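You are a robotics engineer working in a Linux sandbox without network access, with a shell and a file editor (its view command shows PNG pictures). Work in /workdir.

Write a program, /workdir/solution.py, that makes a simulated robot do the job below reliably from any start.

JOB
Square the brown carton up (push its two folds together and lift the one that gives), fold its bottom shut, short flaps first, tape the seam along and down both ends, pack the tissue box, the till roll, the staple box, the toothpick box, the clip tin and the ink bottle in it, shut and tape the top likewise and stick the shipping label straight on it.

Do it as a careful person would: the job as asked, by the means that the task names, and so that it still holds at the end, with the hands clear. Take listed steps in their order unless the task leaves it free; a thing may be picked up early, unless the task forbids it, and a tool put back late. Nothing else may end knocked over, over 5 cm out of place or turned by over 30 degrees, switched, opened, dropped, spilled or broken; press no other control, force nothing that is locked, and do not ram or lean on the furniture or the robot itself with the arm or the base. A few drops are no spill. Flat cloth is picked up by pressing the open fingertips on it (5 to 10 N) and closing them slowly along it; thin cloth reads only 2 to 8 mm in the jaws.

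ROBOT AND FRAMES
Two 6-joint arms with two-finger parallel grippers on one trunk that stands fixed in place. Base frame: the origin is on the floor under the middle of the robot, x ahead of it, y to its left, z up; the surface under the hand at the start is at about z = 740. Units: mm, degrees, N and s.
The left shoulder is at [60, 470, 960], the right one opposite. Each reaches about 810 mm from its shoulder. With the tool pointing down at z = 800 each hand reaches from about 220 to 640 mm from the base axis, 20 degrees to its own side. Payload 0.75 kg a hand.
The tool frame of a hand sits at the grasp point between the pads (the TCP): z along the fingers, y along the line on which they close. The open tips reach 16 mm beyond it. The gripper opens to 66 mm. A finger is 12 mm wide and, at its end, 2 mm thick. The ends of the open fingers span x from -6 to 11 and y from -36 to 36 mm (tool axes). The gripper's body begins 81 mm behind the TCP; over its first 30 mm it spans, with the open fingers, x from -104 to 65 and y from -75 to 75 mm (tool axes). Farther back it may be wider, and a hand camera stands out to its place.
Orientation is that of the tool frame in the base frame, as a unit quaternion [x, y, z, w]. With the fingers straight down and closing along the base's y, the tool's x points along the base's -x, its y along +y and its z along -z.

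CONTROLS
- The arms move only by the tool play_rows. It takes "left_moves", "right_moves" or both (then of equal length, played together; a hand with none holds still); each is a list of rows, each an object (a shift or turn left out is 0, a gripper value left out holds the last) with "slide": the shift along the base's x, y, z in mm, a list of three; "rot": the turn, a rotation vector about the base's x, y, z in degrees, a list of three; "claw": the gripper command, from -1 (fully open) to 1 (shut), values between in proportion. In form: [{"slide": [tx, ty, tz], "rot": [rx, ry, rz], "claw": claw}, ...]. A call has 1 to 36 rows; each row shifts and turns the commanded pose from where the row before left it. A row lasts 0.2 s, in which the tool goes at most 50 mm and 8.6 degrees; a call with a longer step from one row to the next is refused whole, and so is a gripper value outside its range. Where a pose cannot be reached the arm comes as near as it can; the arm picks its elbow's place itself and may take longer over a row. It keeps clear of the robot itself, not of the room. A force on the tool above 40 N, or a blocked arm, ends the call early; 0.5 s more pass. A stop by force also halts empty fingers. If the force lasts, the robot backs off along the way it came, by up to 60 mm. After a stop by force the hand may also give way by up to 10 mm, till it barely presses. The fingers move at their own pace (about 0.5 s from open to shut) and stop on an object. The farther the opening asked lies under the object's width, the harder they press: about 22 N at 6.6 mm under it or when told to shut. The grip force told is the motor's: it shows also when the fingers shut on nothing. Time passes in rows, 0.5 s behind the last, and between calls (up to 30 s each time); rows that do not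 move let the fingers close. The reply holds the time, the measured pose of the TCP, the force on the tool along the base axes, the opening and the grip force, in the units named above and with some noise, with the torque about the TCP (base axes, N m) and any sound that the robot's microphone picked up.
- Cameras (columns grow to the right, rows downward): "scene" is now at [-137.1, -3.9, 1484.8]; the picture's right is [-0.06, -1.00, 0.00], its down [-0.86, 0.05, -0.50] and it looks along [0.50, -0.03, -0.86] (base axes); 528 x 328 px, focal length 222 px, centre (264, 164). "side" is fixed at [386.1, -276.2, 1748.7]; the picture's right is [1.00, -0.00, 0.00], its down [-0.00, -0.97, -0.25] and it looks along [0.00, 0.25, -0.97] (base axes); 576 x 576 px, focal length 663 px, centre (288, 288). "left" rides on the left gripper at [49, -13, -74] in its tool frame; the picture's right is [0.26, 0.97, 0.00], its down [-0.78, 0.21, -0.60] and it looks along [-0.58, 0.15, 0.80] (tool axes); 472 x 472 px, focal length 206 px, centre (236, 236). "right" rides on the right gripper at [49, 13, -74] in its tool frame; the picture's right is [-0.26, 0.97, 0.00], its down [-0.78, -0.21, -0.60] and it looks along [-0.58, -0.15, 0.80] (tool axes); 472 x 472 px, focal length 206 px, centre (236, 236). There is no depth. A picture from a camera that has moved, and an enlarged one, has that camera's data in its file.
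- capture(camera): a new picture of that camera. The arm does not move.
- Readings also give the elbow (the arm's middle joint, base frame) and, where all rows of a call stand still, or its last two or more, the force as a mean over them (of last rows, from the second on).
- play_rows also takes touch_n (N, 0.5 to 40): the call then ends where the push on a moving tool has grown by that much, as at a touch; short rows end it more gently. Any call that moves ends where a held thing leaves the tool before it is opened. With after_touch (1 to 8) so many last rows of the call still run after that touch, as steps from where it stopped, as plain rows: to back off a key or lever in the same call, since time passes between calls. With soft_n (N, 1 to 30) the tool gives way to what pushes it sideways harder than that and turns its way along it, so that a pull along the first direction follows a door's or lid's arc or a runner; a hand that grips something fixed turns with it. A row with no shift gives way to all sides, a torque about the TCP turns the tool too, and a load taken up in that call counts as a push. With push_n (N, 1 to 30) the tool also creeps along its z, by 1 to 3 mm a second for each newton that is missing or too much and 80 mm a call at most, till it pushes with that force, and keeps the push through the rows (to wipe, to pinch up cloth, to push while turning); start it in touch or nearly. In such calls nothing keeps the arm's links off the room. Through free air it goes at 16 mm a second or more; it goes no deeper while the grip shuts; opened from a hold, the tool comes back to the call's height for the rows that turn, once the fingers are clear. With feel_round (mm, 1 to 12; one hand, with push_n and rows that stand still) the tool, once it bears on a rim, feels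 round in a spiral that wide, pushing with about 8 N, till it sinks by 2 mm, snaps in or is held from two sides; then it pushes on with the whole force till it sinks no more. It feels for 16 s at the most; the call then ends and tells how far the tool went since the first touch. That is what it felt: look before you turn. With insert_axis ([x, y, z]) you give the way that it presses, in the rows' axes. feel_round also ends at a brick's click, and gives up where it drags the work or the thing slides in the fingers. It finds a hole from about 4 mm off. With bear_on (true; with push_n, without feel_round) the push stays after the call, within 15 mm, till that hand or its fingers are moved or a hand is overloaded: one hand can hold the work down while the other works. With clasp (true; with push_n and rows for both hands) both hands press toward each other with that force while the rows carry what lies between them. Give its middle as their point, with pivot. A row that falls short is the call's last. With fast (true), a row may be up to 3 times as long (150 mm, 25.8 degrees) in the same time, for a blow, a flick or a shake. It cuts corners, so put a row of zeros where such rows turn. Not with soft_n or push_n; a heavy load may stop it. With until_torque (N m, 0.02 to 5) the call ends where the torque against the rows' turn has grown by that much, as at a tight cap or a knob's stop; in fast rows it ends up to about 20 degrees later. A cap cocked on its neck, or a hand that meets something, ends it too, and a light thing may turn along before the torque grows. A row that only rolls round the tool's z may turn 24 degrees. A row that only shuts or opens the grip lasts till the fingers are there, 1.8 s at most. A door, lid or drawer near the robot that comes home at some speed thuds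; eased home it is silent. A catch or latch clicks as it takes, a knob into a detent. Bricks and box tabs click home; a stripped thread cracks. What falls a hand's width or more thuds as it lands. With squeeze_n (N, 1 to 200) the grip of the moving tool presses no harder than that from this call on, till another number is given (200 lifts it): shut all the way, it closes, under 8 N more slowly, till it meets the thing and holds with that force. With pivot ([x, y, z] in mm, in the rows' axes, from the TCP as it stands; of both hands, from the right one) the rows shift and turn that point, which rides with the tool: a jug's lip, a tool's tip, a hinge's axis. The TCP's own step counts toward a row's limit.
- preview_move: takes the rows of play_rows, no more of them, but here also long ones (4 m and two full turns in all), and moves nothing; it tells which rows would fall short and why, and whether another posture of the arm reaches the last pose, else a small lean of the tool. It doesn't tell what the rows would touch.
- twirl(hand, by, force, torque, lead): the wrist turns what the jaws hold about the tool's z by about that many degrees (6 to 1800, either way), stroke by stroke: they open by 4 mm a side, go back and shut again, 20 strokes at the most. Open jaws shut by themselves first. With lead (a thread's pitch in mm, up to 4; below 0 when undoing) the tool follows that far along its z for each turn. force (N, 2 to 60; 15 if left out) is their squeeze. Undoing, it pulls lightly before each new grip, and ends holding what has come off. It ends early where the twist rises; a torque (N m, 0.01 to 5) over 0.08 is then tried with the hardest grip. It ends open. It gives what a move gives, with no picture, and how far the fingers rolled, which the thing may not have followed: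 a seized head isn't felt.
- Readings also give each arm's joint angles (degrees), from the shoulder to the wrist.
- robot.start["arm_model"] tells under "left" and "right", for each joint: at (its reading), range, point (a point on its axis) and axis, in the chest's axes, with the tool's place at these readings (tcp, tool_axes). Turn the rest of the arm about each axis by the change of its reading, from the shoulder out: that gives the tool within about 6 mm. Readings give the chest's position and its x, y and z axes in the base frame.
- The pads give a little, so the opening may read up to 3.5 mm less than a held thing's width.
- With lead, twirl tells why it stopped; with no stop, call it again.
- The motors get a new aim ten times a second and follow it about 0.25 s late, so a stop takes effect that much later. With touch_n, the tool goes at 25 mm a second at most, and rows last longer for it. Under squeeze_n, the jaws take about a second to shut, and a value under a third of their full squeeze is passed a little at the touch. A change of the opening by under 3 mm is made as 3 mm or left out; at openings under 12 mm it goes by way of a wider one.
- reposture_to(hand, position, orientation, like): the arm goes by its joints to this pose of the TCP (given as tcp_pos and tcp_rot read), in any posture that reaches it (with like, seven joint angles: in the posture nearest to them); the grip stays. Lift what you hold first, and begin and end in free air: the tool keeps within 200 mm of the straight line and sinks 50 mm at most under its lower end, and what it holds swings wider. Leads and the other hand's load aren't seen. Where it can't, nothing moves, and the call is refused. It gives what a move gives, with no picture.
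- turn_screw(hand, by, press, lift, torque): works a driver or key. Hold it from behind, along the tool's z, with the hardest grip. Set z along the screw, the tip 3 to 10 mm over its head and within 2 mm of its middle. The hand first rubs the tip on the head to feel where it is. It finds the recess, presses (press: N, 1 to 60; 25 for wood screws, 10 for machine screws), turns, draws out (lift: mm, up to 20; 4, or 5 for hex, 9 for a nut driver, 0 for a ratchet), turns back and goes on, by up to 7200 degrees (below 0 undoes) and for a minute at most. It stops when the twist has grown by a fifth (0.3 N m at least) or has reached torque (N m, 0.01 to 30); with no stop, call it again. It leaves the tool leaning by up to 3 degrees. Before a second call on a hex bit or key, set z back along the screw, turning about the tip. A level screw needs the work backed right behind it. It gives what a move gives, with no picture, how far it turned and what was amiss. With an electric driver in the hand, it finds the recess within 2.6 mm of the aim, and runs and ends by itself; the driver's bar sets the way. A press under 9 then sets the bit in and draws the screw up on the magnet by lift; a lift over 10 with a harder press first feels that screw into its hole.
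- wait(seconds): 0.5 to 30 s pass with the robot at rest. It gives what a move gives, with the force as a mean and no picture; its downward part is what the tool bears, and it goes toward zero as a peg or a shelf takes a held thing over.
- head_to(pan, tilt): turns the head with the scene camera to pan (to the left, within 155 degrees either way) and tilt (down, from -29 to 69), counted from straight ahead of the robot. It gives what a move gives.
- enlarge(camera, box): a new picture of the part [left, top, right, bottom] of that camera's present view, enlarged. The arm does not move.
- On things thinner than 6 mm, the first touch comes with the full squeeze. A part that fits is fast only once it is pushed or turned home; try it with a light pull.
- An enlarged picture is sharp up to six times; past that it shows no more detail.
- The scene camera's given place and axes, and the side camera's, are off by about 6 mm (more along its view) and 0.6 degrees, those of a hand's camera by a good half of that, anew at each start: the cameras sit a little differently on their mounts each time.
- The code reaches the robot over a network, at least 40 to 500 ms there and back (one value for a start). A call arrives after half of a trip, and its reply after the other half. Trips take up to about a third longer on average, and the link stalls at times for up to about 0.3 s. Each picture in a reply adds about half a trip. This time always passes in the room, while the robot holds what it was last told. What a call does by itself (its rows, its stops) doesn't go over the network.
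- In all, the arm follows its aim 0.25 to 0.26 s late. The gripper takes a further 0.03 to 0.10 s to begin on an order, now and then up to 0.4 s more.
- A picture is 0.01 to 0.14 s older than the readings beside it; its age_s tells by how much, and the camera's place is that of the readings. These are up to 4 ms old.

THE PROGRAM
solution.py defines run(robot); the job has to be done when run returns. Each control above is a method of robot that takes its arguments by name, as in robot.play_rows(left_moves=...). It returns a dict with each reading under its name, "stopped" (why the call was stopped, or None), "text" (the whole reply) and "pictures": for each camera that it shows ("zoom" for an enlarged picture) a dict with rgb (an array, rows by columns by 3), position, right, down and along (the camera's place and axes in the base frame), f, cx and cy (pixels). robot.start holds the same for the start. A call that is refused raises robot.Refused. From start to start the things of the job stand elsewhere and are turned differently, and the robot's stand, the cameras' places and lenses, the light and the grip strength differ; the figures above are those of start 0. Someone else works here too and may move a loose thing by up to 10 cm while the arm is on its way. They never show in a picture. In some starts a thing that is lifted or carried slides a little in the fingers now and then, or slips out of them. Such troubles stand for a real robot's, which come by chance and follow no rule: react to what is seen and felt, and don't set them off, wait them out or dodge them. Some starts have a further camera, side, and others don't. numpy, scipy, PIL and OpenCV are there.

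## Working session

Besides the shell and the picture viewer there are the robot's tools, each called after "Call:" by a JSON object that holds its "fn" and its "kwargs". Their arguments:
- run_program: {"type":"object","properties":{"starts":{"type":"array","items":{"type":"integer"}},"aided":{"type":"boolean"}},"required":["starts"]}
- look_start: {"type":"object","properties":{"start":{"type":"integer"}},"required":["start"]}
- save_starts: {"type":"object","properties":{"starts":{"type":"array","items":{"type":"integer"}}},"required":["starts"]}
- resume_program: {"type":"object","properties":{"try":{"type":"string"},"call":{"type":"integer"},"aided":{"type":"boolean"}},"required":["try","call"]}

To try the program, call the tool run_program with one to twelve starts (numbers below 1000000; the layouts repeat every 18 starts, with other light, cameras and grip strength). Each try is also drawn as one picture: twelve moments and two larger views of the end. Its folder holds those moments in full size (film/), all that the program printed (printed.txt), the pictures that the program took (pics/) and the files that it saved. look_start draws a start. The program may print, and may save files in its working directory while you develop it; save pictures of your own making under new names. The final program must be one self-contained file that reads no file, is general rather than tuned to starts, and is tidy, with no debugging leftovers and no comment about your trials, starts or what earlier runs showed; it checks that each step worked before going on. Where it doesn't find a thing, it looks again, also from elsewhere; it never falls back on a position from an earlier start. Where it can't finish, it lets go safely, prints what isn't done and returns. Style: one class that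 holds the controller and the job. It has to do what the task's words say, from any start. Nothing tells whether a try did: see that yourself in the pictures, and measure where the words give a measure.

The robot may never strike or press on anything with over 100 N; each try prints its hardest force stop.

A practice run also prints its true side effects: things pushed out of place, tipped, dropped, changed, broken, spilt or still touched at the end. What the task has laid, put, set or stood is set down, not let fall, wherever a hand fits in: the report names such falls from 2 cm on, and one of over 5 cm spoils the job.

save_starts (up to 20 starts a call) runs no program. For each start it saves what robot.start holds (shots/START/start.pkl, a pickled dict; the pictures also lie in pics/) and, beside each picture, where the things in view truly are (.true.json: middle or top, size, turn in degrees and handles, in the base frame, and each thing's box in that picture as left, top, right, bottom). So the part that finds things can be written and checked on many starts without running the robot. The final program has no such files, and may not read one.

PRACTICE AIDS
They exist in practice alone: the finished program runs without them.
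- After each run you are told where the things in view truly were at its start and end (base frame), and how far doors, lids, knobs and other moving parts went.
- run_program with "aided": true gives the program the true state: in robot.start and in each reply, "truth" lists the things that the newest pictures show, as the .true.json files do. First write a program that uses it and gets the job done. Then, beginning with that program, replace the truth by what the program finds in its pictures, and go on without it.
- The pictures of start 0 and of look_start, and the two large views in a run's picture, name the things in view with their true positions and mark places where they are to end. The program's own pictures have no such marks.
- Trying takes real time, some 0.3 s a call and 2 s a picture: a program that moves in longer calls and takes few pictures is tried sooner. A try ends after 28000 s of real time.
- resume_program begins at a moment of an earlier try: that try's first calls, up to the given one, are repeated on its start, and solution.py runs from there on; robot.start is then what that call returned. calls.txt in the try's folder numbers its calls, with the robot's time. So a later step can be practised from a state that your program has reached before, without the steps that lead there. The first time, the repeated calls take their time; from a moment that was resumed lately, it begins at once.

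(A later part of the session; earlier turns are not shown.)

```bash
cd /workdir && cat src/3_motion.py src/4_look.py
```

```text
class Packer:
    """The controller and the job."""

    def __init__(self, robot):
        self.robot = robot
        self.last = robot.start
        self.zero = {h: np.zeros(6) for h in HANDS}
        self.foot = {h: np.eye(3) for h in HANDS}
        self.held = {h: np.zeros((0, 4)) for h in HANDS}
        self.things = {"table": [standing(700, 0, 0, (1100, 3000, 100), TABLE - 100)],
                       "trunk": [standing(-110, 0, 0, (600, 1240, 93)), standing(-150, 0, 0, (160, 200, 900))]}
        self.point = {h: vec(0, 0, TIP) for h in HANDS}
        self.load = {h: (np.zeros(3), np.zeros(3)) for h in HANDS}
        self.aim, self.goal, self.posture, self.lag, self.trim, self.push = {}, {}, {}, {}, {}, {}
        self.mount = {"scene": np.zeros(6)}
        for h in HANDS:
            self.resync(h)
            (p, R), camera = self.pose(h), view_of(robot.start["pictures"][h])
            self.mount[h] = np.r_[(camera.p - p) @ R, turn_of(R.T @ camera.R)]

    # ---- motion ----

    def call(self, name, **args):
        reply = getattr(self.robot, name)(**args)
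        if "left_tcp_pos" in reply:
            self.last = reply
        return reply

    def forward(self, h, q):
        return chain(h, q, self.foot[h])[2:]

    def inverse(self, h, p, R, near=None):
        return inverse(h, p, R, near, self.foot[h])

    def joints(self, h):
        """The true posture: the readings put right by the calibration."""
        coarse = np.delete(vec(*self.last[h + "_joint angles"]), 2)
        R = Rotation.from_quat(self.last[h + "_tcp_rot"]).as_matrix()
        fine = inverse(h, vec(*self.last[h + "_tcp_pos"]), R, coarse)
        return (coarse if fine is None or np.abs(fine - coarse).max() > 2 else fine) + self.zero[h]

    def pose(self, h):
        return self.forward(h, self.joints(h))

    def tip(self, h):
        p, R = self.pose(h)
        return p + R @ self.point[h]

    def force(self, h):
        return np.array(self.last[h + "_wrist_force"], float)

    def opening(self, h):
        return float(self.last[h + "_opening"])

    def resync(self, h):
        """Take the arm's command to be where it stands."""
        q = self.joints(h)
        self.posture[h], self.goal[h] = q, self.forward(h, q)
        self.lag[h], self.trim[h], self.push[h] = np.zeros(6), np.zeros(6), np.zeros(3)
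        self.aim[h] = chain(h, q - self.zero[h] - sag(h, q))[2:]

    def row_to(self, h, q):
        """The step of the command that brings the arm to a true posture."""
        self.lag[h] = np.clip(self.lag[h] + 1.5 * (q - self.posture[h]), -JOINT_FRICTION, JOINT_FRICTION)
        self.posture[h] = q
        lead = self.lag[h] + self.trim[h] + wind_up(h, q, self.push[h], self.point[h]) + wind_up(h, q, *self.load[h])
        p, R = chain(h, q - self.zero[h] - sag(h, q) + lead)[2:]
        slide, rot = p - self.aim[h][0], turn_of(R @ self.aim[h][1].T)
        k = min(1.0, 49.5 / max(norm(slide), 1e-9), 8.5 / max(norm(rot), 1e-9))
        self.aim[h] = (self.aim[h][0] + k * slide, turn(k * rot) @ self.aim[h][1])
        return {"slide": (k * slide).tolist(), "rot": (k * rot).tolist()}

    def play(self, postures, jaws=None, hold=0, **options):
        """Runs through lists of postures, one a row; tells why it was stopped, if it was."""
        count = len(next(iter(postures.values())))
        postures = {h: list(qs) + [qs[-1]] * hold for h, qs in postures.items()}
        for first in range(0, count + hold, 36):
            rows = {h: [self.row_to(h, q) for q in qs[first:first + 36]] for h, qs in postures.items()}
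            for h, opening in (jaws or {}).items():
                rows[h][0]["claw"] = 1 - 2 * min(opening, 66) / 66
            reply = self.call("play_rows", **{h + "_moves": r for h, r in rows.items()}, **options)
            if reply["stopped"]:
                for h in postures:
                    self.resync(h)
                return reply["stopped"]
        for h in postures:
            self.goal[h] = self.forward(h, self.posture[h])
        return None

    def trace(self, paths, step=25.0, swing=6.0):
        """Postures along straight lines through lists of tool poses."""
        at = {h: self.goal[h] for h in paths}
        out = {h: [self.posture[h]] for h in paths}
        for poses in zip(*paths.values()):
            legs = {h: (p - at[h][0], turn_of(R @ at[h][1].T)) for h, (p, R) in zip(paths, poses)}
            n = math.ceil(max(1e-3, *(max(norm(d) / step, norm(r) / swing) for d, r in legs.values())))
            for h, (d, r) in legs.items():
                for k in range(1, n + 1):
                    q = self.inverse(h, at[h][0] + d * k / n, turn(r * k / n) @ at[h][1], out[h][-1])
                    if margin(q) < -1:
                        raise Trouble(f"the {h} arm does not reach {np.round(at[h][0] + d * k / n)}")
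                    out[h].append(q)
            at = dict(zip(paths, poses))
        return {h: qs[1:] for h, qs in out.items()}

    def follow(self, paths, step=25.0, swing=6.0, **options):
        return self.play(self.trace(paths, step, swing), **options)

    def move(self, h, p=None, R=None, opening=None, **options):
        pose = (self.goal[h][0] if p is None else p, self.goal[h][1] if R is None else R)
        return self.follow({h: [pose]}, jaws=None if opening is None else {h: opening}, **options)

    def shift(self, h, d, **options):
        return self.move(h, self.goal[h][0] + d, **options)

    def stay(self, *hands, hold=1):
        return self.play({h: [self.posture[h]] for h in hands}, hold=hold)

    def ease(self, *hands):
        """From their next move on, these hands (or both) push no more."""
        for h in hands or HANDS:
            self.push[h] = np.zeros(3)

    def grip(self, h, opening, **options):
        """Sets the jaws to an opening in mm."""
        self.play({h: [self.posture[h]]}, jaws={h: opening}, hold=2, **options)
        return self.opening(h)

    def settle(self, *hands, within=1.5, tries=3):
        """In free air, corrects the command till the tool stands at its goal."""
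        for _ in range(tries):
            off = [h for h in hands if norm(self.pose(h)[0] - self.goal[h][0]) > within]
            if not off:
                break
            for h in off:
                miss = self.posture[h] - self.joints(h)
                lag = np.where(np.abs(miss) > 0.12, 0.8 * np.sign(miss) * JOINT_FRICTION, self.lag[h])
                self.trim[h] = np.clip(self.trim[h] + 0.8 * miss, -6, 6)
                self.lag[h] = lag
            self.play({h: [self.posture[h]] for h in off})

    def touch_down(self, *hands, most=16):
        """Lowers hands in small steps till they bear on something."""
        for _ in range(most // 2):
            was = {h: self.tip(h)[2] for h in hands}
            self.follow({h: [moved(self.goal[h], -2 * Z)] for h in hands})
            for h in was:
                if was[h] - self.tip(h)[2] < 0.5 and self.pose(h)[0][2] - self.goal[h][0][2] > 2:
                    self.goal[h] = moved(self.goal[h], Z * (self.pose(h)[0] - self.goal[h][0]))
                    self.posture[h] = self.inverse(h, *self.goal[h], self.posture[h])
                    hands = [other for other in hands if other != h]
            if not hands:
                return True
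        return False

    def swing_to(self, targets, **options):
        """Takes arms through free air to postures, by their joints."""
        n = 1
        for h, q in targets.items():
            way = [self.forward(h, self.posture[h] + (q - self.posture[h]) * k / 8) for k in range(9)]
            for (p0, R0), (p1, R1) in zip(way, way[1:]):
                n = max(n, math.ceil(8 * max(norm(p1 - p0) / 40, norm(turn_of(R1 @ R0.T)) / 7.5)))
        return self.play({h: [self.posture[h] + (q - self.posture[h]) * k / n for k in range(1, n + 1)]
                          for h, q in targets.items()}, **options)

    # ---- planning ----

    def balls(self, h, q=None, opening=None):
        tool = np.vstack([hand_balls(h, self.opening(h) if opening is None else opening), self.held[h]])
        return arm_balls(h, self.posture[h] if q is None else q, self.foot[h], tool)

    def room(self, h, postures, opening=None, touching=(), other=None):
        """The least clearance of an arm in each posture. Fingers and what they hold may be touching some things."""
        tool = np.vstack([hand_balls(h, self.opening(h) if opening is None else opening), self.held[h]])
        balls = np.array([arm_balls(h, q, self.foot[h], tool) for q in postures])
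        flat = balls.reshape(-1, 4)
        gap = gaps(flat, [b for name, bs in self.things.items() if name not in touching for b in bs])
        arm = self.balls(HANDS[h == "left"], other)
        gap = np.minimum(gap, (cdist(flat[:, :3], arm[:, :3]) - arm[:, 3]).min(1) - flat[:, 3] - 12)
        gap = gap.reshape(len(postures), -1).min(1)
        touched = [b for name in touching for b in self.things.get(name, [])]
        if touched:
            body = np.delete(balls, np.r_[:FINGER_BALLS, len(tool) - len(self.held[h]):len(tool)], 1)
            gap = np.minimum(gap, gaps(body.reshape(-1, 4), touched).reshape(len(postures), -1).min(1))
        return gap

    def choose(self, h, what, ways, near=None, want=20.0, least=0.0, **where):
        """Of ways, each (cost, poses, key), the key of the cheapest that is well in reach and clear."""
        rated = []
        for cost, poses, key in ways:
            qs = [near]
            for pose in poses:
                qs.append(self.inverse(h, *pose, qs[-1]))
                if slack(qs[-1]) < 2:
                    break
            else:
                tight = max(0, 20 - min(map(slack, qs[1:])))
                rated.append((cost + tight ** 2 / 12 + np.abs(qs[1] - self.posture[h]).max() / 60, qs[1:], key))
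        best = (np.inf, None)
        for cost, qs, key in sorted(rated, key=lambda way: way[0]):
            if cost > best[0]:
                break
            room = self.room(h, qs, **where).min()
            cost += 60 * (max(0, want - room) / (want - least)) ** 2
            if room > least and cost < best[0]:
                best = (cost, key)
        if best[1] is None:
            raise Trouble(f"the {h} hand finds no way to {what}")
        return best[1]

    def route(self, h, q):
        """Postures by which an arm gets to q clear of everything."""
        def lifted(q):
            p, R = self.forward(h, q)
            home = unit((shoulder(h) - p) * (1, 1, 0))
            shifts = [-R[:, 2] * 60] + [Z * a + home * b for a, b in ((60, 20), (130, 60), (70, 130), (220, 140))]
            return [[]] + [[c] for c in (self.inverse(h, p + d, R, q) for d in shifts) if slack(c) > 0]

        start = self.posture[h]
        ends = self.room(h, [start, q])
        routes = [[start] + a + via + b + [q] for via in ([], [PARK]) for a in lifted(start) for b in lifted(q)]
        best = (np.inf, None)
        for way in sorted(routes, key=lambda w: sum(norm((a - b)[:5] * (3, 3, 2, 1, 1)) for a, b in zip(w, w[1:]))):
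            qs = np.vstack([np.linspace(a, b, 2 + int(np.abs((a - b) * (9, 9, 8, 3, 3, 2)).max() / 20))
                            for a, b in zip(way, way[1:])])
            gone = np.r_[0, np.cumsum(np.linalg.norm(np.diff([self.forward(h, c)[0] for c in qs], axis=0), axis=1))]
            need = np.minimum(25, np.minimum(ends[0] + gone / 6, ends[1] + (gone[-1] - gone) / 6) - 3)
            lack = (need - self.room(h, qs)).max()
            if lack <= 0:
                return way[1:]
            best = min(best, (lack, way), key=lambda c: c[0])
        if best[0] > 15:
            raise Trouble(f"the {h} arm finds no clear way")
        return best[1][1:]

    def go(self, h, pose, opening=None):
        """Takes an arm through free air to a tool pose or a posture."""
        q = self.inverse(h, *pose) if len(pose) == 2 else pose
        if margin(q) < 0:
            raise Trouble(f"the {h} arm does not reach {np.round(pose[0])}")
        for via in self.route(h, q):
            if self.swing_to({h: via}, jaws=None if opening is None or via is not q else {h: opening}):
                raise Trouble(f"the {h} arm was stopped on its way")

    def park(self, *hands):
        for h in hands:
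            if np.abs(self.posture[h] - PARK).max() > 1:
                self.go(h, PARK)

    # ---- looking ----

    def mounted(self, camera, view, q=None):
        """A view with its camera's place put right by the calibration."""
        if camera == "scene":
            return nudged(view, self.mount[camera])
        p, R = self.forward(camera, self.joints(camera) if q is None else q)
        return view._replace(p=p + R @ self.mount[camera][:3], R=R @ turn(self.mount[camera][3:]))

    def see(self, camera):
        return self.mounted(camera, view_of(self.call("capture", camera=camera)["pictures"][camera]))

    def zoom(self, middle, reach):
        """An enlarged view from the head that shows so many mm above and below a point."""
        wide = nudged(self.wide, self.mount["scene"])
        size = 2 * wide.centre + 1
        half = size * min(0.5, wide.f * reach / ((middle - wide.p) @ wide.R[:, 2]) / size[1])
        at = np.clip(project(wide, middle), half, size - half)
        reply = self.call("enlarge", camera="scene", box=[int(round(c)) for c in (*(at - half), *(at + half))])
        return self.mounted("scene", view_of(reply["pictures"]["zoom"]))

    def eye_pose(self, h, eye, target, roll):
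        """The tool pose in which the hand's camera sees a target from a place, clear of the fingers."""
        R = axes(target - eye, Rz(roll)[:, 0]) @ Rx(-12) @ turn(self.mount[h][3:]).T
        return eye - R @ self.mount[h][:3], R

    def spot_carton(self):
        """Finds the flat carton from the head: its place and an enlarged view of it."""
        for pan, tilt in ((-10, 50), (-25, 45), (5, 45)):
            self.call("head_to", pan=pan, tilt=tilt)
            self.wide = view_of(self.call("capture", camera="scene")["pictures"]["scene"])
            place = find_flat_carton(self.mounted("scene", self.wide))
            if place is not None:
                return place, self.zoom(vec(*place[:2], TABLE) + Rz(place[2])[:, 0] * SHORT, 190)
        raise Trouble("the flat carton is not to be seen")

    def calibrate(self):
        """Finds the errors of the joints' readings and the cameras' mounts from views of the flat carton."""
        place, view = self.spot_carton()
        middle = vec(*place[:2], TABLE) + Rz(place[2])[:, 0] * SHORT
        self.things["sheet"] = [standing(middle[0] + 330, middle[1], 0, (200, 600, 400))]
        self.things["unseen"] = [standing(600, 0, 0, (900, 2000, 110))]
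        sightings = [("scene", None, view, register(view, place))]
        dice = np.random.default_rng(1)
        for h in HANDS:
            postures = []
            for _ in range(3000):
                eye = middle + dice.uniform((-200, -50, 230), (30, 300, 380)) * (1, -side(h), 1)
                q = self.inverse(h, *self.eye_pose(h, eye, middle, dice.uniform(-180, 180)))
                if slack(q) > 12 and abs(q[3]) < 85 and abs(q[5]) < 130 and q[2] < 140 and self.room(h, [q])[0] > 30:
                    postures.append(q)
            if len(postures) < 10:
                raise Trouble(f"the {h} hand cannot look at the carton")
            spread, picked = np.array(postures) * (2, 1.5, 1, 1, 1.5, 0.5), [0]
            while len(picked) < 10:
                picked.append(cdist(spread, spread[picked]).min(1).argmax())
            for q in sorted((postures[k] for k in picked), key=lambda q: q[5]):
                self.go(h, q)
                view = self.see(h)
                sightings.append((h, self.joints(h) - self.zero[h], view, register(view, place)))
            self.park(h)
        del self.things["unseen"]
        self.adjust(place, [s for s in sightings if s[3]])

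    def adjust(self, place, sightings):
        """Fits the calibration and the carton's place to the poses from which the cameras saw it."""
        if any(sum(s[0] == c for s in sightings) < n for c, n in (("scene", 1), ("left", 5), ("right", 5))):
            raise Trouble("the cameras do not show the flat carton well enough")
        given, pivot = dict(self.mount), vec(*place[:2], TABLE)
        play = {c: np.diag(vec(0.7, 0.7, 0.7, 0.2, 0.2, 0.2) ** 2) * (c != "scene") for c in given}
        weights = [np.linalg.cholesky(np.linalg.inv(spread + play[c])).T for c, _, _, (_, spread) in sightings]
        usual = np.r_[[50] * 3, [5] * 3, [0.5] * 3, ([1.2, 1, 1, 2.5, 2, 2.5] + [3] * 3 + [0.3] * 5) * 2]

        def misses(x):
            self.mount["scene"] = x[3:9]
            for h, own in zip(HANDS, x[9:].reshape(2, -1)):
                self.zero[h], self.mount[h] = own[:6], given[h] + own[6:12]
                self.foot[h] = turn([own[12] + 0.45 * side(h), own[13] + 0.2, 0])
            out = [x / usual]
            for weight, (camera, q, view, (seen, _)) in zip(weights, sightings):
                view = self.mounted(camera, view, None if q is None else q + self.zero[camera])
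                p, R = pivot + vec(*x[:2], 0) + Rz(x[2]) @ (seen.p - pivot), Rz(x[2]) @ seen.R
                out.append(weight @ np.r_[view.p - p, turn_of(view.R @ R.T)])
            return np.concatenate(out)

        x = least_squares(misses, np.zeros(37), loss="soft_l1", f_scale=2).x
        misses(x)
        self.flat = place + x[:3]
        for h in HANDS:
            aim = self.aim[h]
            self.resync(h)
            self.aim[h] = aim
```

```bash
cd /workdir && cat src/5_square.py src/dev.py tools/lay.py tools/L.py /tmp/t.py
```

```text
    # ---- squaring the carton up ----

    def others(self, *but):
        return [b for name, bs in self.things.items() if name not in ("table", "carton") + but for b in bs]

    def floor_room(self, points, place, *but):
        """The least level distance from some points, given in the axes of a place, to what stands on the table."""
        balls = carried(np.column_stack([points, np.zeros((len(points), 2))]), vec(*place[:2], TABLE), Rz(place[2]))
        return gaps(balls, [(R, middle, half + 500 * Z) for R, middle, half in self.others(*but)]).min()

    def lying_place(self, step, least, most, ahead=0):
        """The place, within some shifts of the lying carton, at which the hands fit best for a step of squaring up."""
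        reach = LONG + 2 * SHORT * cos(step[0])
        rim = border((LONG + reach) / 2, 130) + ((reach - LONG) / 2, 0)
        hands = np.vstack([carried(hand_balls(h, 24), *pose) for h, pose in at_folds(np.zeros(3), *step[:4], 4).items()])

        def cost(place):
            nearest = min(place[0] + Rz(place[2])[0, :2] @ p for p in ((-LONG, -40), (LONG, -60), (reach, -40)))
            tight = min(slack(self.inverse(h, *pose)) for h, pose in at_folds(place, *step[:4]).items())
            if nearest < self.edge or tight < 4:
                return np.inf
            rub = min(self.floor_room(rim, self.flat + (place - self.flat) * k) + 3 - (6 + step[0] / 6) * k ** 4
                      for k in np.linspace(0.2, 1, 5))
            room = gaps(carried(hands, vec(*place[:2], 0), Rz(place[2])), self.others()).min()
            return (max(0, 18 + step[0] / 6 - room) ** 2 + 3 * min(0, rub) ** 2 + max(0, 12 - tight) ** 2
                    + norm((place - self.flat) * (1, 1, 4)) / 10 + (max(0, ahead - place[0]) / 2) ** 2)

        dice = np.random.default_rng(2)
        best = (cost(self.flat) - 25, self.flat)
        for k in range(2500):
            shift = dice.uniform(least, most) if k < 1800 else best[1] - self.flat + dice.normal(0, (10, 4, 1.5))
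            place = self.flat + np.clip(shift, least, most)
            best = min(best, (cost(place), place), key=lambda c: c[0])
        if not np.isfinite(best[0]):
            raise Trouble("there is no place at which both hands reach the carton's folds")
        return best[1]

    def sliding(self, h, place, spots):
        """Tool poses that keep a fingertip on a spot of the flat carton while it slides to a place."""
        ways = []
        for spot, tilt, aside in product(spots, (10, 25, 38, 50), range(-60, 61, 15)):
            on = [vec(*p[:2], TABLE + 8) + Rz(p[2]) @ vec(*spot, 0) for p in np.linspace(self.flat, place, 5)]
            C = Rz(heading(on[0] - shoulder(h)) + aside)
            poses = [tip_at(p, leaning(C[:, 0], tilt, C[:, 1]), HEEL) for p in on]
            ways.append((tilt / 10 + abs(aside) / 20 - spot[1] / 40, poses, poses))
        return self.choose(h, "the flat carton", ways, least=6, opening=8, touching=("table", "carton"))

    def slide_flat(self, place):
        """Presses the fingertips on the flat carton and draws it to a place; it takes both hands to turn it."""
        try:
            paths = {"left": self.sliding("left", place, [(-65, 0), (-80, -105), (-40, -105)])}
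        except Trouble:
            paths = {}
            place = self.flat + 0.7 * (place - self.flat + (Rz(place[2]) - Rz(self.flat[2]))[:, 0] * SHORT) * (1, 1, 0)
        paths["right"] = self.sliding("right", place, [(90, 0), (90, -40)])
        for h in paths:
            self.go(h, moved(paths[h][0], 40 * Z), 8)
        self.follow({h: paths[h][:1] for h in paths}, step=10)
        for h in paths:
            self.push[h] = unit(paths[h][-1][0] - paths[h][0][0] - Z) * 2 - Z * 7
        self.stay(*paths)
        self.follow(paths, step=10, hold=1)
        self.ease()
        self.follow({h: [moved(paths[h][-1], 60 * Z)] for h in paths})
        self.flat = place

    def squeeze(self, place, corner, lift, left_tilt, right_tilt, force):
        """Pushes the folds together till the carton's corner has that angle."""
        u = Rz(place[2])[:, 0]
        self.push = {"left": u * min(force, 12) - Z * (3 + force / 2) * (lift == 0), "right": -u * force}
        poses = at_folds(place, corner, lift, left_tilt, right_tilt)
        self.follow({h: [poses[h]] for h in HANDS}, step=4 if corner < 20 else 7)

    def span(self):
        return norm(self.tip("right") - self.tip("left"))

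    def prise_open(self, higher):
        """Pushes the flat carton's folds together and lifts the right one; tells whether the carton gave."""
        u = Rz(self.flat[2])[:, 0]
        beside = at_folds(self.flat, *SQUARING[0][:4], apart=6)
        self.point = {h: TOE for h in HANDS}
        for h in HANDS:
            self.go(h, moved(beside[h], 70 * Z), 24)
        self.follow({h: [moved(beside[h], 16 * Z)] for h in HANDS}, step=15)
        self.settle(*HANDS)
        self.follow({"left": [moved(beside["left"], 4 * Z)], "right": [beside["right"]]}, step=5)
        self.touch_down(*HANDS)
        self.shift("right", Z * higher)
        self.settle("right", within=0.8)
        self.shift("right", -u * 16, step=4)
        self.push = {"left": u * 4 - Z * 6, "right": -u * 4}
        self.stay(*HANDS)
        flat, start = self.span(), dict(self.goal)
        self.flat[:2] += (u * ((self.tip("left") - vec(*self.flat[:2], 0)) @ u + LONG + 1))[:2]
        if abs(flat - 370) < 12:
            self.push = {"left": u * 10 - Z * 8, "right": -u * 10}
            self.stay(*HANDS)
            for step in SQUARING[1:5]:
                self.squeeze(self.flat, *step)
            if 12 < flat - self.span() < 36:
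                return True
            self.follow({h: [start[h]] for h in HANDS}, step=8)
        self.ease()
        self.follow({h: [moved(beside[h], 4 * Z), moved(beside[h], 90 * Z)] for h in HANDS}, step=15)
        return False

    def overbend(self):
        """Squeezes the opened carton past square and lets it spring back."""
        u, end = Rz(self.flat[2])[:, 0], self.lying_place(EASING[-1], (-30, -80, 0), (80, 0, 0), ahead=400)
        for step in SQUARING[5:]:
            self.flat = self.flat - u * 6 * (step[0] > 100)
            self.squeeze(self.flat, *step)
        for step, place in zip(EASING, np.linspace(self.flat, end, len(EASING))):
            self.squeeze(place, *step)
        self.follow({"left": [moved(self.goal["left"], 10 * Z - 14 * u)], "right": [moved(self.goal["right"], 60 * u)]}, step=7)
        self.shift("left", 110 * Z - 30 * u)
        self.things["carton"] = panels(lying(*end, 78))
        self.park(*HANDS)
        self.box = lying(*end, 78)

    def stand_up(self):
        """Takes the lying carton by a bottom flap and stands it with its bottom up."""
        box, spot, ways = self.box, self.work_place(), []
        yaw = heading(box.R[:, 0])
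        way = [(vec(*box.middle[:2] + (spot[:2] - box.middle[:2]) * part, TABLE + 82 * cos(roll) + 134 * sin(roll)),
                Rz(yaw + wrap(spot[2] - yaw) * part - spin) @ Rx(90 - roll)) for roll, spin, part in STANDING]
        for along, slant, flip in product((0, -15), range(36, 52, 3), (1, -1)):
            p, R = pinching(box, LEFT, along, 48, slant, flip)
            poses = [(m + M @ box.R.T @ (p - box.middle), M @ box.R.T @ R) for m, M in way]
            poses = [backed(poses[0], 60)] + poses + [backed(poses[-1], 60)]
            ways.append((0, poses, poses))
        poses = self.choose("right", "a flap of the lying carton", ways, opening=40, touching=("carton",))
        self.go("right", poses[0], 40)
        self.settle("right", within=3)
        self.move("right", *poses[1], step=12)
        if self.grip("right", 0) > 0.8:
            self.follow({"right": poses[2:-1]}, step=15)
        self.grip("right", 30)
        self.move("right", *poses[-1], step=15)
        self.box = upright(*spot)

    def work_place(self):
        """Where the carton is best folded and taped: in reach of both hands and clear of the rest."""
        rated = []
        for x, y in product(range(320, 520, 5), range(-330, -80, 5)):
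            room = self.floor_room(border(108, 83), (x, y, -95))
            rated.append((math.hypot(x - 385, y + 195) + 3 * max(0, 35 - room) + 3 * max(0, self.edge + 115 - x), x, y))
        return vec(*min(rated)[1:], -95)

    def square_up(self):
        for higher in (0.5, 2, 0, 3, 1, 2, 0, 4):
            for _ in range(3):
                self.find_flat()
                place = self.lying_place(SQUARING[0], (-220, -80, -15), (40, 80, 35))
                if norm((place - self.flat) * (1, 1, 3)) < 9:
                    break
                self.slide_flat(place)
            else:
                self.find_flat()
            if self.prise_open(higher):
                self.overbend()
                self.find_box()
                return self.stand_up()
        raise Trouble("the flat carton does not give")


import builtins, pickle, base64, json, traceback, zlib
np.set_printoptions(precision=1,suppress=True,linewidth=200)
_log=open('log.txt','w')
def print(*a,**k): builtins.print(*a,file=_log,flush=True,**k)
A=vec
I=lambda v:np.round(v).astype(int)
def pack_view(v): return (np.clip(v.rgb+.5,0,255).astype(np.uint8),)+tuple(v[1:])
EDGE=[230,260,230,245,320,240,255,290,260,245,240,270,280,260,235,245,300,240]
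LAY=[(420,-77),(485,-79),(441,-155),(462,-31),(518,-66),(490,-182),(452,-121),(503,-135),(492,-126),(449,-75),(480,-128),(516,-139),(506,-128),(510,-205),(451,-81),(455,-93),(538,-184),(493,-114)]
class Dev(Packer):
    n=0
    def __init__(s,robot,state=None):
        s.reply=robot.start; s.known={}
        if state:
            s.robot=robot; s.__dict__.update(pickle.loads(zlib.decompress(base64.b64decode(state))))
            if 'wide' in s.__dict__: s.wide=View(*s.wide)
            if 'left_tcp_pos' in robot.start: s.last=robot.start
        else: super().__init__(robot)
        for t in robot.start.get('truth',[]): s.known[t['name']]=t
    def call(s,name,**k):
        r=super().call(name,**k); s.n+=1; s.reply=r
        if r.get('stopped'): print(f'   [{s.n}] STOP',r['stopped'][:110])
        if r.get('heard'): print(f'   [{s.n}] HEARD',r['heard'])
        for l in r.get('text','').split('\n'):
            if 'out of reach' in l: print(f'   [{s.n}]',l[:170])
        for t in r.get('truth',[]): s.known[t['name']]=t
        return r
    def save(s,tag=''):
        d={k:v for k,v in s.__dict__.items() if k not in('robot','reply')}|{'last':{k:v for k,v in s.last.items() if k not in('pictures','truth','text')}}
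        if 'wide' in d: d['wide']=(None,)+tuple(s.wide[1:])
        open(f'ck_{s.n}.pkl','wb').write(zlib.compress(pickle.dumps(d))); print('CHECKPOINT',s.n,tag,'t=%.0f'%s.last['clock'])
    def dump(s,tag,**d):
        d={k:pack_view(v) if isinstance(v,View) else v for k,v in d.items()}
        pickle.dump(d|{'truth':s.reply.get('truth'),'known':s.known,'q':{h:s.joints(h) for h in HANDS},'open':{h:s.opening(h) for h in HANDS}},open(f'd_{s.n:04d}_{tag}.pkl','wb'))
    def thing(s,name): return s.known.get(name)
    def cs(s):
        T={t['name']:t for t in s.reply.get('truth',[])}; o=''
        for n in('brown carton','brown carton inside'):
            if n in T: t=T[n]; o+=f"{n[13:15]}{I(t.get('centre',t.get('top')))} yaw={t['yaw']:.0f} tilt={t.get('tilt')} "; break
        for n,t in sorted(T.items()):
            if 'now' in t: o+=''.join(w[0].upper() if i==0 else w[0] for i,w in enumerate(n.split()[2:4]))+f"={t['now']:.0f} "
        print('      ',o)
    def ts(s,name):
        t=[t for t in s.reply.get('truth',[]) if t['name']==name]; print('      ',t and {k:v for k,v in t[0].items() if k not in('box','size')})
    def peek(s,c,P,mm):
        if c=='scene': return s.zoom(A(*P),mm)
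        cam=s.mounted(c,View(None,0,0,205.5,A(235.5,235.5))) if c in HANDS else view_of(s.call('capture',camera=c)['pictures'][c])
        size=2*cam.centre+1; half=size*min(.5,cam.f*mm/max(1,(P-cam.p)@cam.R[:,2])/size[1]); at=np.clip(project(cam,A(*P)),half,size-half)
        s.call('enlarge',camera=c,box=[int(b) for b in(*(at-half),*(at+half))])
    def felt(s,h):
        q=s.joints(h); cmd=inverse(h,*s.aim[h],q-s.zero[h])
        d=cmd+s.zero[h]+sag(h,q)-q-wind_up(h,q,*s.load[h])
        J=np.column_stack([wind_up(h,q,e,s.point[h]) for e in np.eye(3)])
        return np.linalg.lstsq(J/JOINT_FRICTION[:,None],d/JOINT_FRICTION,rcond=None)[0]
    def show(s,tag='',hs=HANDS,C=np.eye(3)):
        o=f'[{s.n}] {tag}'
        for h in hs:
            p,R=s.pose(h); gp,gR=s.goal[h]
            try: f=I(s.felt(h)@C)
            except Exception: f=None
            o+=f' | {h[0]} e={I((p+R@s.point[h]-gp-gR@s.point[h])@C)} r={norm(turn_of(R@gR.T)):.0f} f={f} op={s.opening(h):.0f}'
        print(o)
    def adjust(s,place,sightings):
        0 and s.dump('cal',place=place,mount=dict(s.mount),sightings=[(c,q,pack_view(v),(r[0][1:],r[1])) for c,q,v,r in sightings])
        super().adjust(place,sightings); print('views',len(sightings),'flat',s.flat)
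    def true_survey(s):
        for tag,P in (('goods',A(490,s.flat[1]+310,770)),('gun',A(440,s.flat[1]-390,770))): s.dump(tag,view=s.zoom(P,220),wide=s.mounted('scene',s.wide))
        for n,t in s.known.items():
            if 'size' in t and 'centre' in t and 'carton' not in n: s.things[n]=[(Rz(t['yaw']),A(*t['centre']),A(*t['size'])/2)]
        for g in('till roll','clip tin','ink bottle'): t=s.known[g]; s.things[g]=round_thing(*t['centre'][:2],t['size'][0]/2,t['size'][2],748)
        s.edge=EDGE[int(np.argmin([norm(s.flat[:2]-p) for p in LAY]))]
        t=s.known['red tape gun']; G,C=A(*t['centre']),Rz(t['yaw']); s.gun=A(*G[:2],t['yaw'])
        s.things['gun']=[(C,G+C@A(-93,-17,0),A(65,11,20)),(C,G+C@A(125,-35,0),A(30,28,29))]+[(C@Rz(a),G+C@A(43,7.5,0),A(53,22,29)) for a in(0,45,90,135)]
    def find_flat(s):
        s.dump('flat',view=s.zoom(A(*s.flat[:2],740)+Rz(s.flat[2])[:,0]*80,190),guess=s.flat); t=s.thing('brown carton'); f=A(*t['centre'][:2],t['yaw'])
        print(f'[{s.n}] flat',f,'off',f-s.flat); s.flat=f; s.things['carton']=flat_carton(*f)
    def squeeze(s,place,*a):
        super().squeeze(place,*a)
        if a[0] in(7,42,90,135): s.show(f'th={a[0]} span={s.span():.0f}',C=Rz(place[2])); s.cs()
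    def prise_open(s,k):
        r=super().prise_open(k); print('prise',k,r); return r
    verbose=False
    def follow(s,paths,*a,**k):
        r=super().follow(paths,*a,**k)
        if s.verbose: s.show(hs=list(paths)); s.cs()
        return r
def checkpointed(*names):
    for nm in names:
        def f(s,*a,_f=getattr(Dev,nm),_n=nm,**k): s.save(_n); return _f(s,*a,**k)
        setattr(Dev,nm,f)
def verbose(*names):
    for nm in names:
        def f(s,*a,_f=getattr(Dev,nm),**k):
            Dev.verbose=True
            try: return _f(s,*a,**k)
            finally: Dev.verbose=False
        setattr(Dev,nm,f)
exec(open('/workdir/tools/L.py').read())
EDGE=[230,260,230,245,320,240,255,290,260,245,240,270,280,260,235,245,300,240]
def truth(n):
    for f in sorted(glob.glob('/workdir/runs/*/d_*_gun.pkl')):
        if int(f.split('start')[1].split('/')[0])%18==n: return pickle.load(open(f,'rb'))['known']
HAVE=sorted({int(f.split('start')[1].split('/')[0])%18 for f in glob.glob('/workdir/runs/*/d_*_gun.pkl')})
class Dry(Packer):
    def __init__(s,n):
        class R: start=pickle.load(open(f'/workdir/shots/{n}/start.pkl','rb'))
        s.dry=False; super().__init__(R); s.dry=True; s.known=K=truth(n); s.jaw={h:66 for h in HANDS}; s.log=[]; s.no=n
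        for h in HANDS: s.posture[h]=PARK.copy(); s.goal[h]=s.forward(h,PARK)
        t=K['brown carton']; s.flat=A(*t['centre'][:2],t['yaw']); s.edge=EDGE[n]
        for nm,t in K.items():
            if 'size' in t and 'centre' in t and 'carton' not in nm and nm!='red tape gun': s.things[nm]=[(Rz(t['yaw']),A(*t['centre']),A(*t['size'])/2)]
        for g in('till roll','clip tin','ink bottle'): t=K[g]; s.things[g]=round_thing(*t['centre'][:2],t['size'][0]/2,t['size'][2],748)
        t=K['red tape gun']; G,C=A(*t['centre']),Rz(t['yaw']); s.gun=A(*G[:2],t['yaw'])
        s.things['gun']=[(C,G+C@A(-93,-17,0),A(65,11,20)),(C,G+C@A(125,-35,0),A(30,28,29))]+[(C@Rz(a),G+C@A(43,7.5,0),A(53,22,29)) for a in(0,45,90,135)]
    def joints(s,h): return s.posture[h] if s.dry else super().joints(h)
    def opening(s,h): return s.jaw[h]
    def play(s,postures,jaws=None,hold=0,**o):
        s.jaw.update(jaws or {})
        for k in range(len(next(iter(postures.values())))):
            for h in postures: s.posture[h]=postures[h][k]
            s.log.append((dict(s.posture),dict(s.jaw)))
        for h in postures: s.goal[h]=s.forward(h,s.posture[h])
    def find_flat(s): s.things['carton']=flat_carton(*s.flat)
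    def slide_flat(s,p): f=s.flat; super().slide_flat(p); s.note+=f' slide{np.round(s.flat-f)}'
    def span(s): return max(super().span(),371) if s.tip('right')[2]<760 else super().span()
    note=''
    def report(s,tag='',skip=('carton',)):
        o=f'{s.no:2d} {tag}'
        for h in HANDS:
            qs=[l[0][h] for l in s.log]; k=int(np.argmin([min(margin(q),q[2]-24,abs(q[4])) for q in qs])); q=qs[k]
            B=np.array([s.balls(h,l[0][h],l[1][h]) for l in s.log])
            c=min((gaps(B[:,(20 if nm=='table' else 0):].reshape(-1,4),bs).min(),nm[:7]) for nm,bs in s.things.items() if nm not in skip)
            o+=f' | {h[0]} sl {min(margin(q),q[2]-24,abs(q[4])):3.0f}@{k}/{len(qs)} {np.round(q).astype(int)} q2max {max(q[2] for q in qs):.0f} cl {c[0]:3.0f} {c[1]:7s}'
        d=[]
        for l in s.log:
            a,b=(s.balls(h,l[0][h],l[1][h]) for h in HANDS); d.append((cdist(a[:,:3],b[:,:3])-a[:,3:]-b[:,3]).min())
        print(' '.join(o.split()),f'arms {min(d):.0f}@{np.argmin(d)}',s.note); s.log=[]; s.note=''
    def find_box(s): s.things['carton']=panels(s.box)
    def grip(s,h,o,**k): super().grip(h,o); return max(o,2)
    def choose(s,h,what,ways,near=None,want=20.,least=0.,**where):
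        ways=list(ways)
        try: return super().choose(h,what,ways,near,want,least,**where)
        except Trouble:
            res=[]
            for i,(c,poses,key) in enumerate(ways):
                qs=[near]
                for p in poses: qs.append(s.inverse(h,*p,qs[-1]))
                sl=[slack(q) for q in qs[1:]]; res.append((sum(min(x,3) for x in sl),i,sl,qs[1:]))
            res=sorted(res,key=lambda r:-r[0])[:30]
            if min(res[0][2])>=2:
                rm,r=max(((s.room(h,r[3],**where),r) for r in res if min(r[2])>=2),key=lambda c:c[0].min()); B=s.balls(h,r[3][rm.argmin()],where.get('opening'))
                print('   way',r[1],'room',rm.astype(int),sorted((int(gaps(B,bs).min()),nm) for nm,bs in s.things.items())[:3])
            else: r=res[0]; print('   way',r[1],'slack',np.array(r[2]).astype(int),r[3][int(np.argmin(r[2]))])
            raise
import glob,pickle,json,sys,os,time
sys.path.insert(0,'/workdir/tools')
from mont import mont
_src=''.join(open(f).read() for f in sorted(glob.glob('/workdir/src/[0-9]*.py')))
open('/workdir/out/lib.py','w').write(_src)
exec(compile(_src,'/workdir/out/lib.py','exec'))
np.set_printoptions(precision=1,suppress=True,linewidth=200)
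A=vec
def bgr(v): return np.ascontiguousarray(np.clip(v.rgb if hasattr(v,'rgb') else v,0,255).astype(np.uint8)[:,:,::-1])
def dots(im,uv,col=(0,255,0),r=1):
    for q in np.reshape(uv,(-1,2)):
        if abs(q).max()<5000: cv2.circle(im,(int(round(q[0]*8)),int(round(q[1]*8))),int(r*8),col,-1,cv2.LINE_AA,3)
    return im
exec(open('/workdir/tools/lay.py').read())
for n in HAVE:
    b=Dry(n); t=time.time()
    try: b.square_up()
    except Trouble as e: print(n,e)
    if b.log: b.report('%.0fs %s'%(time.time()-t,b.work_place()[:2]))
```

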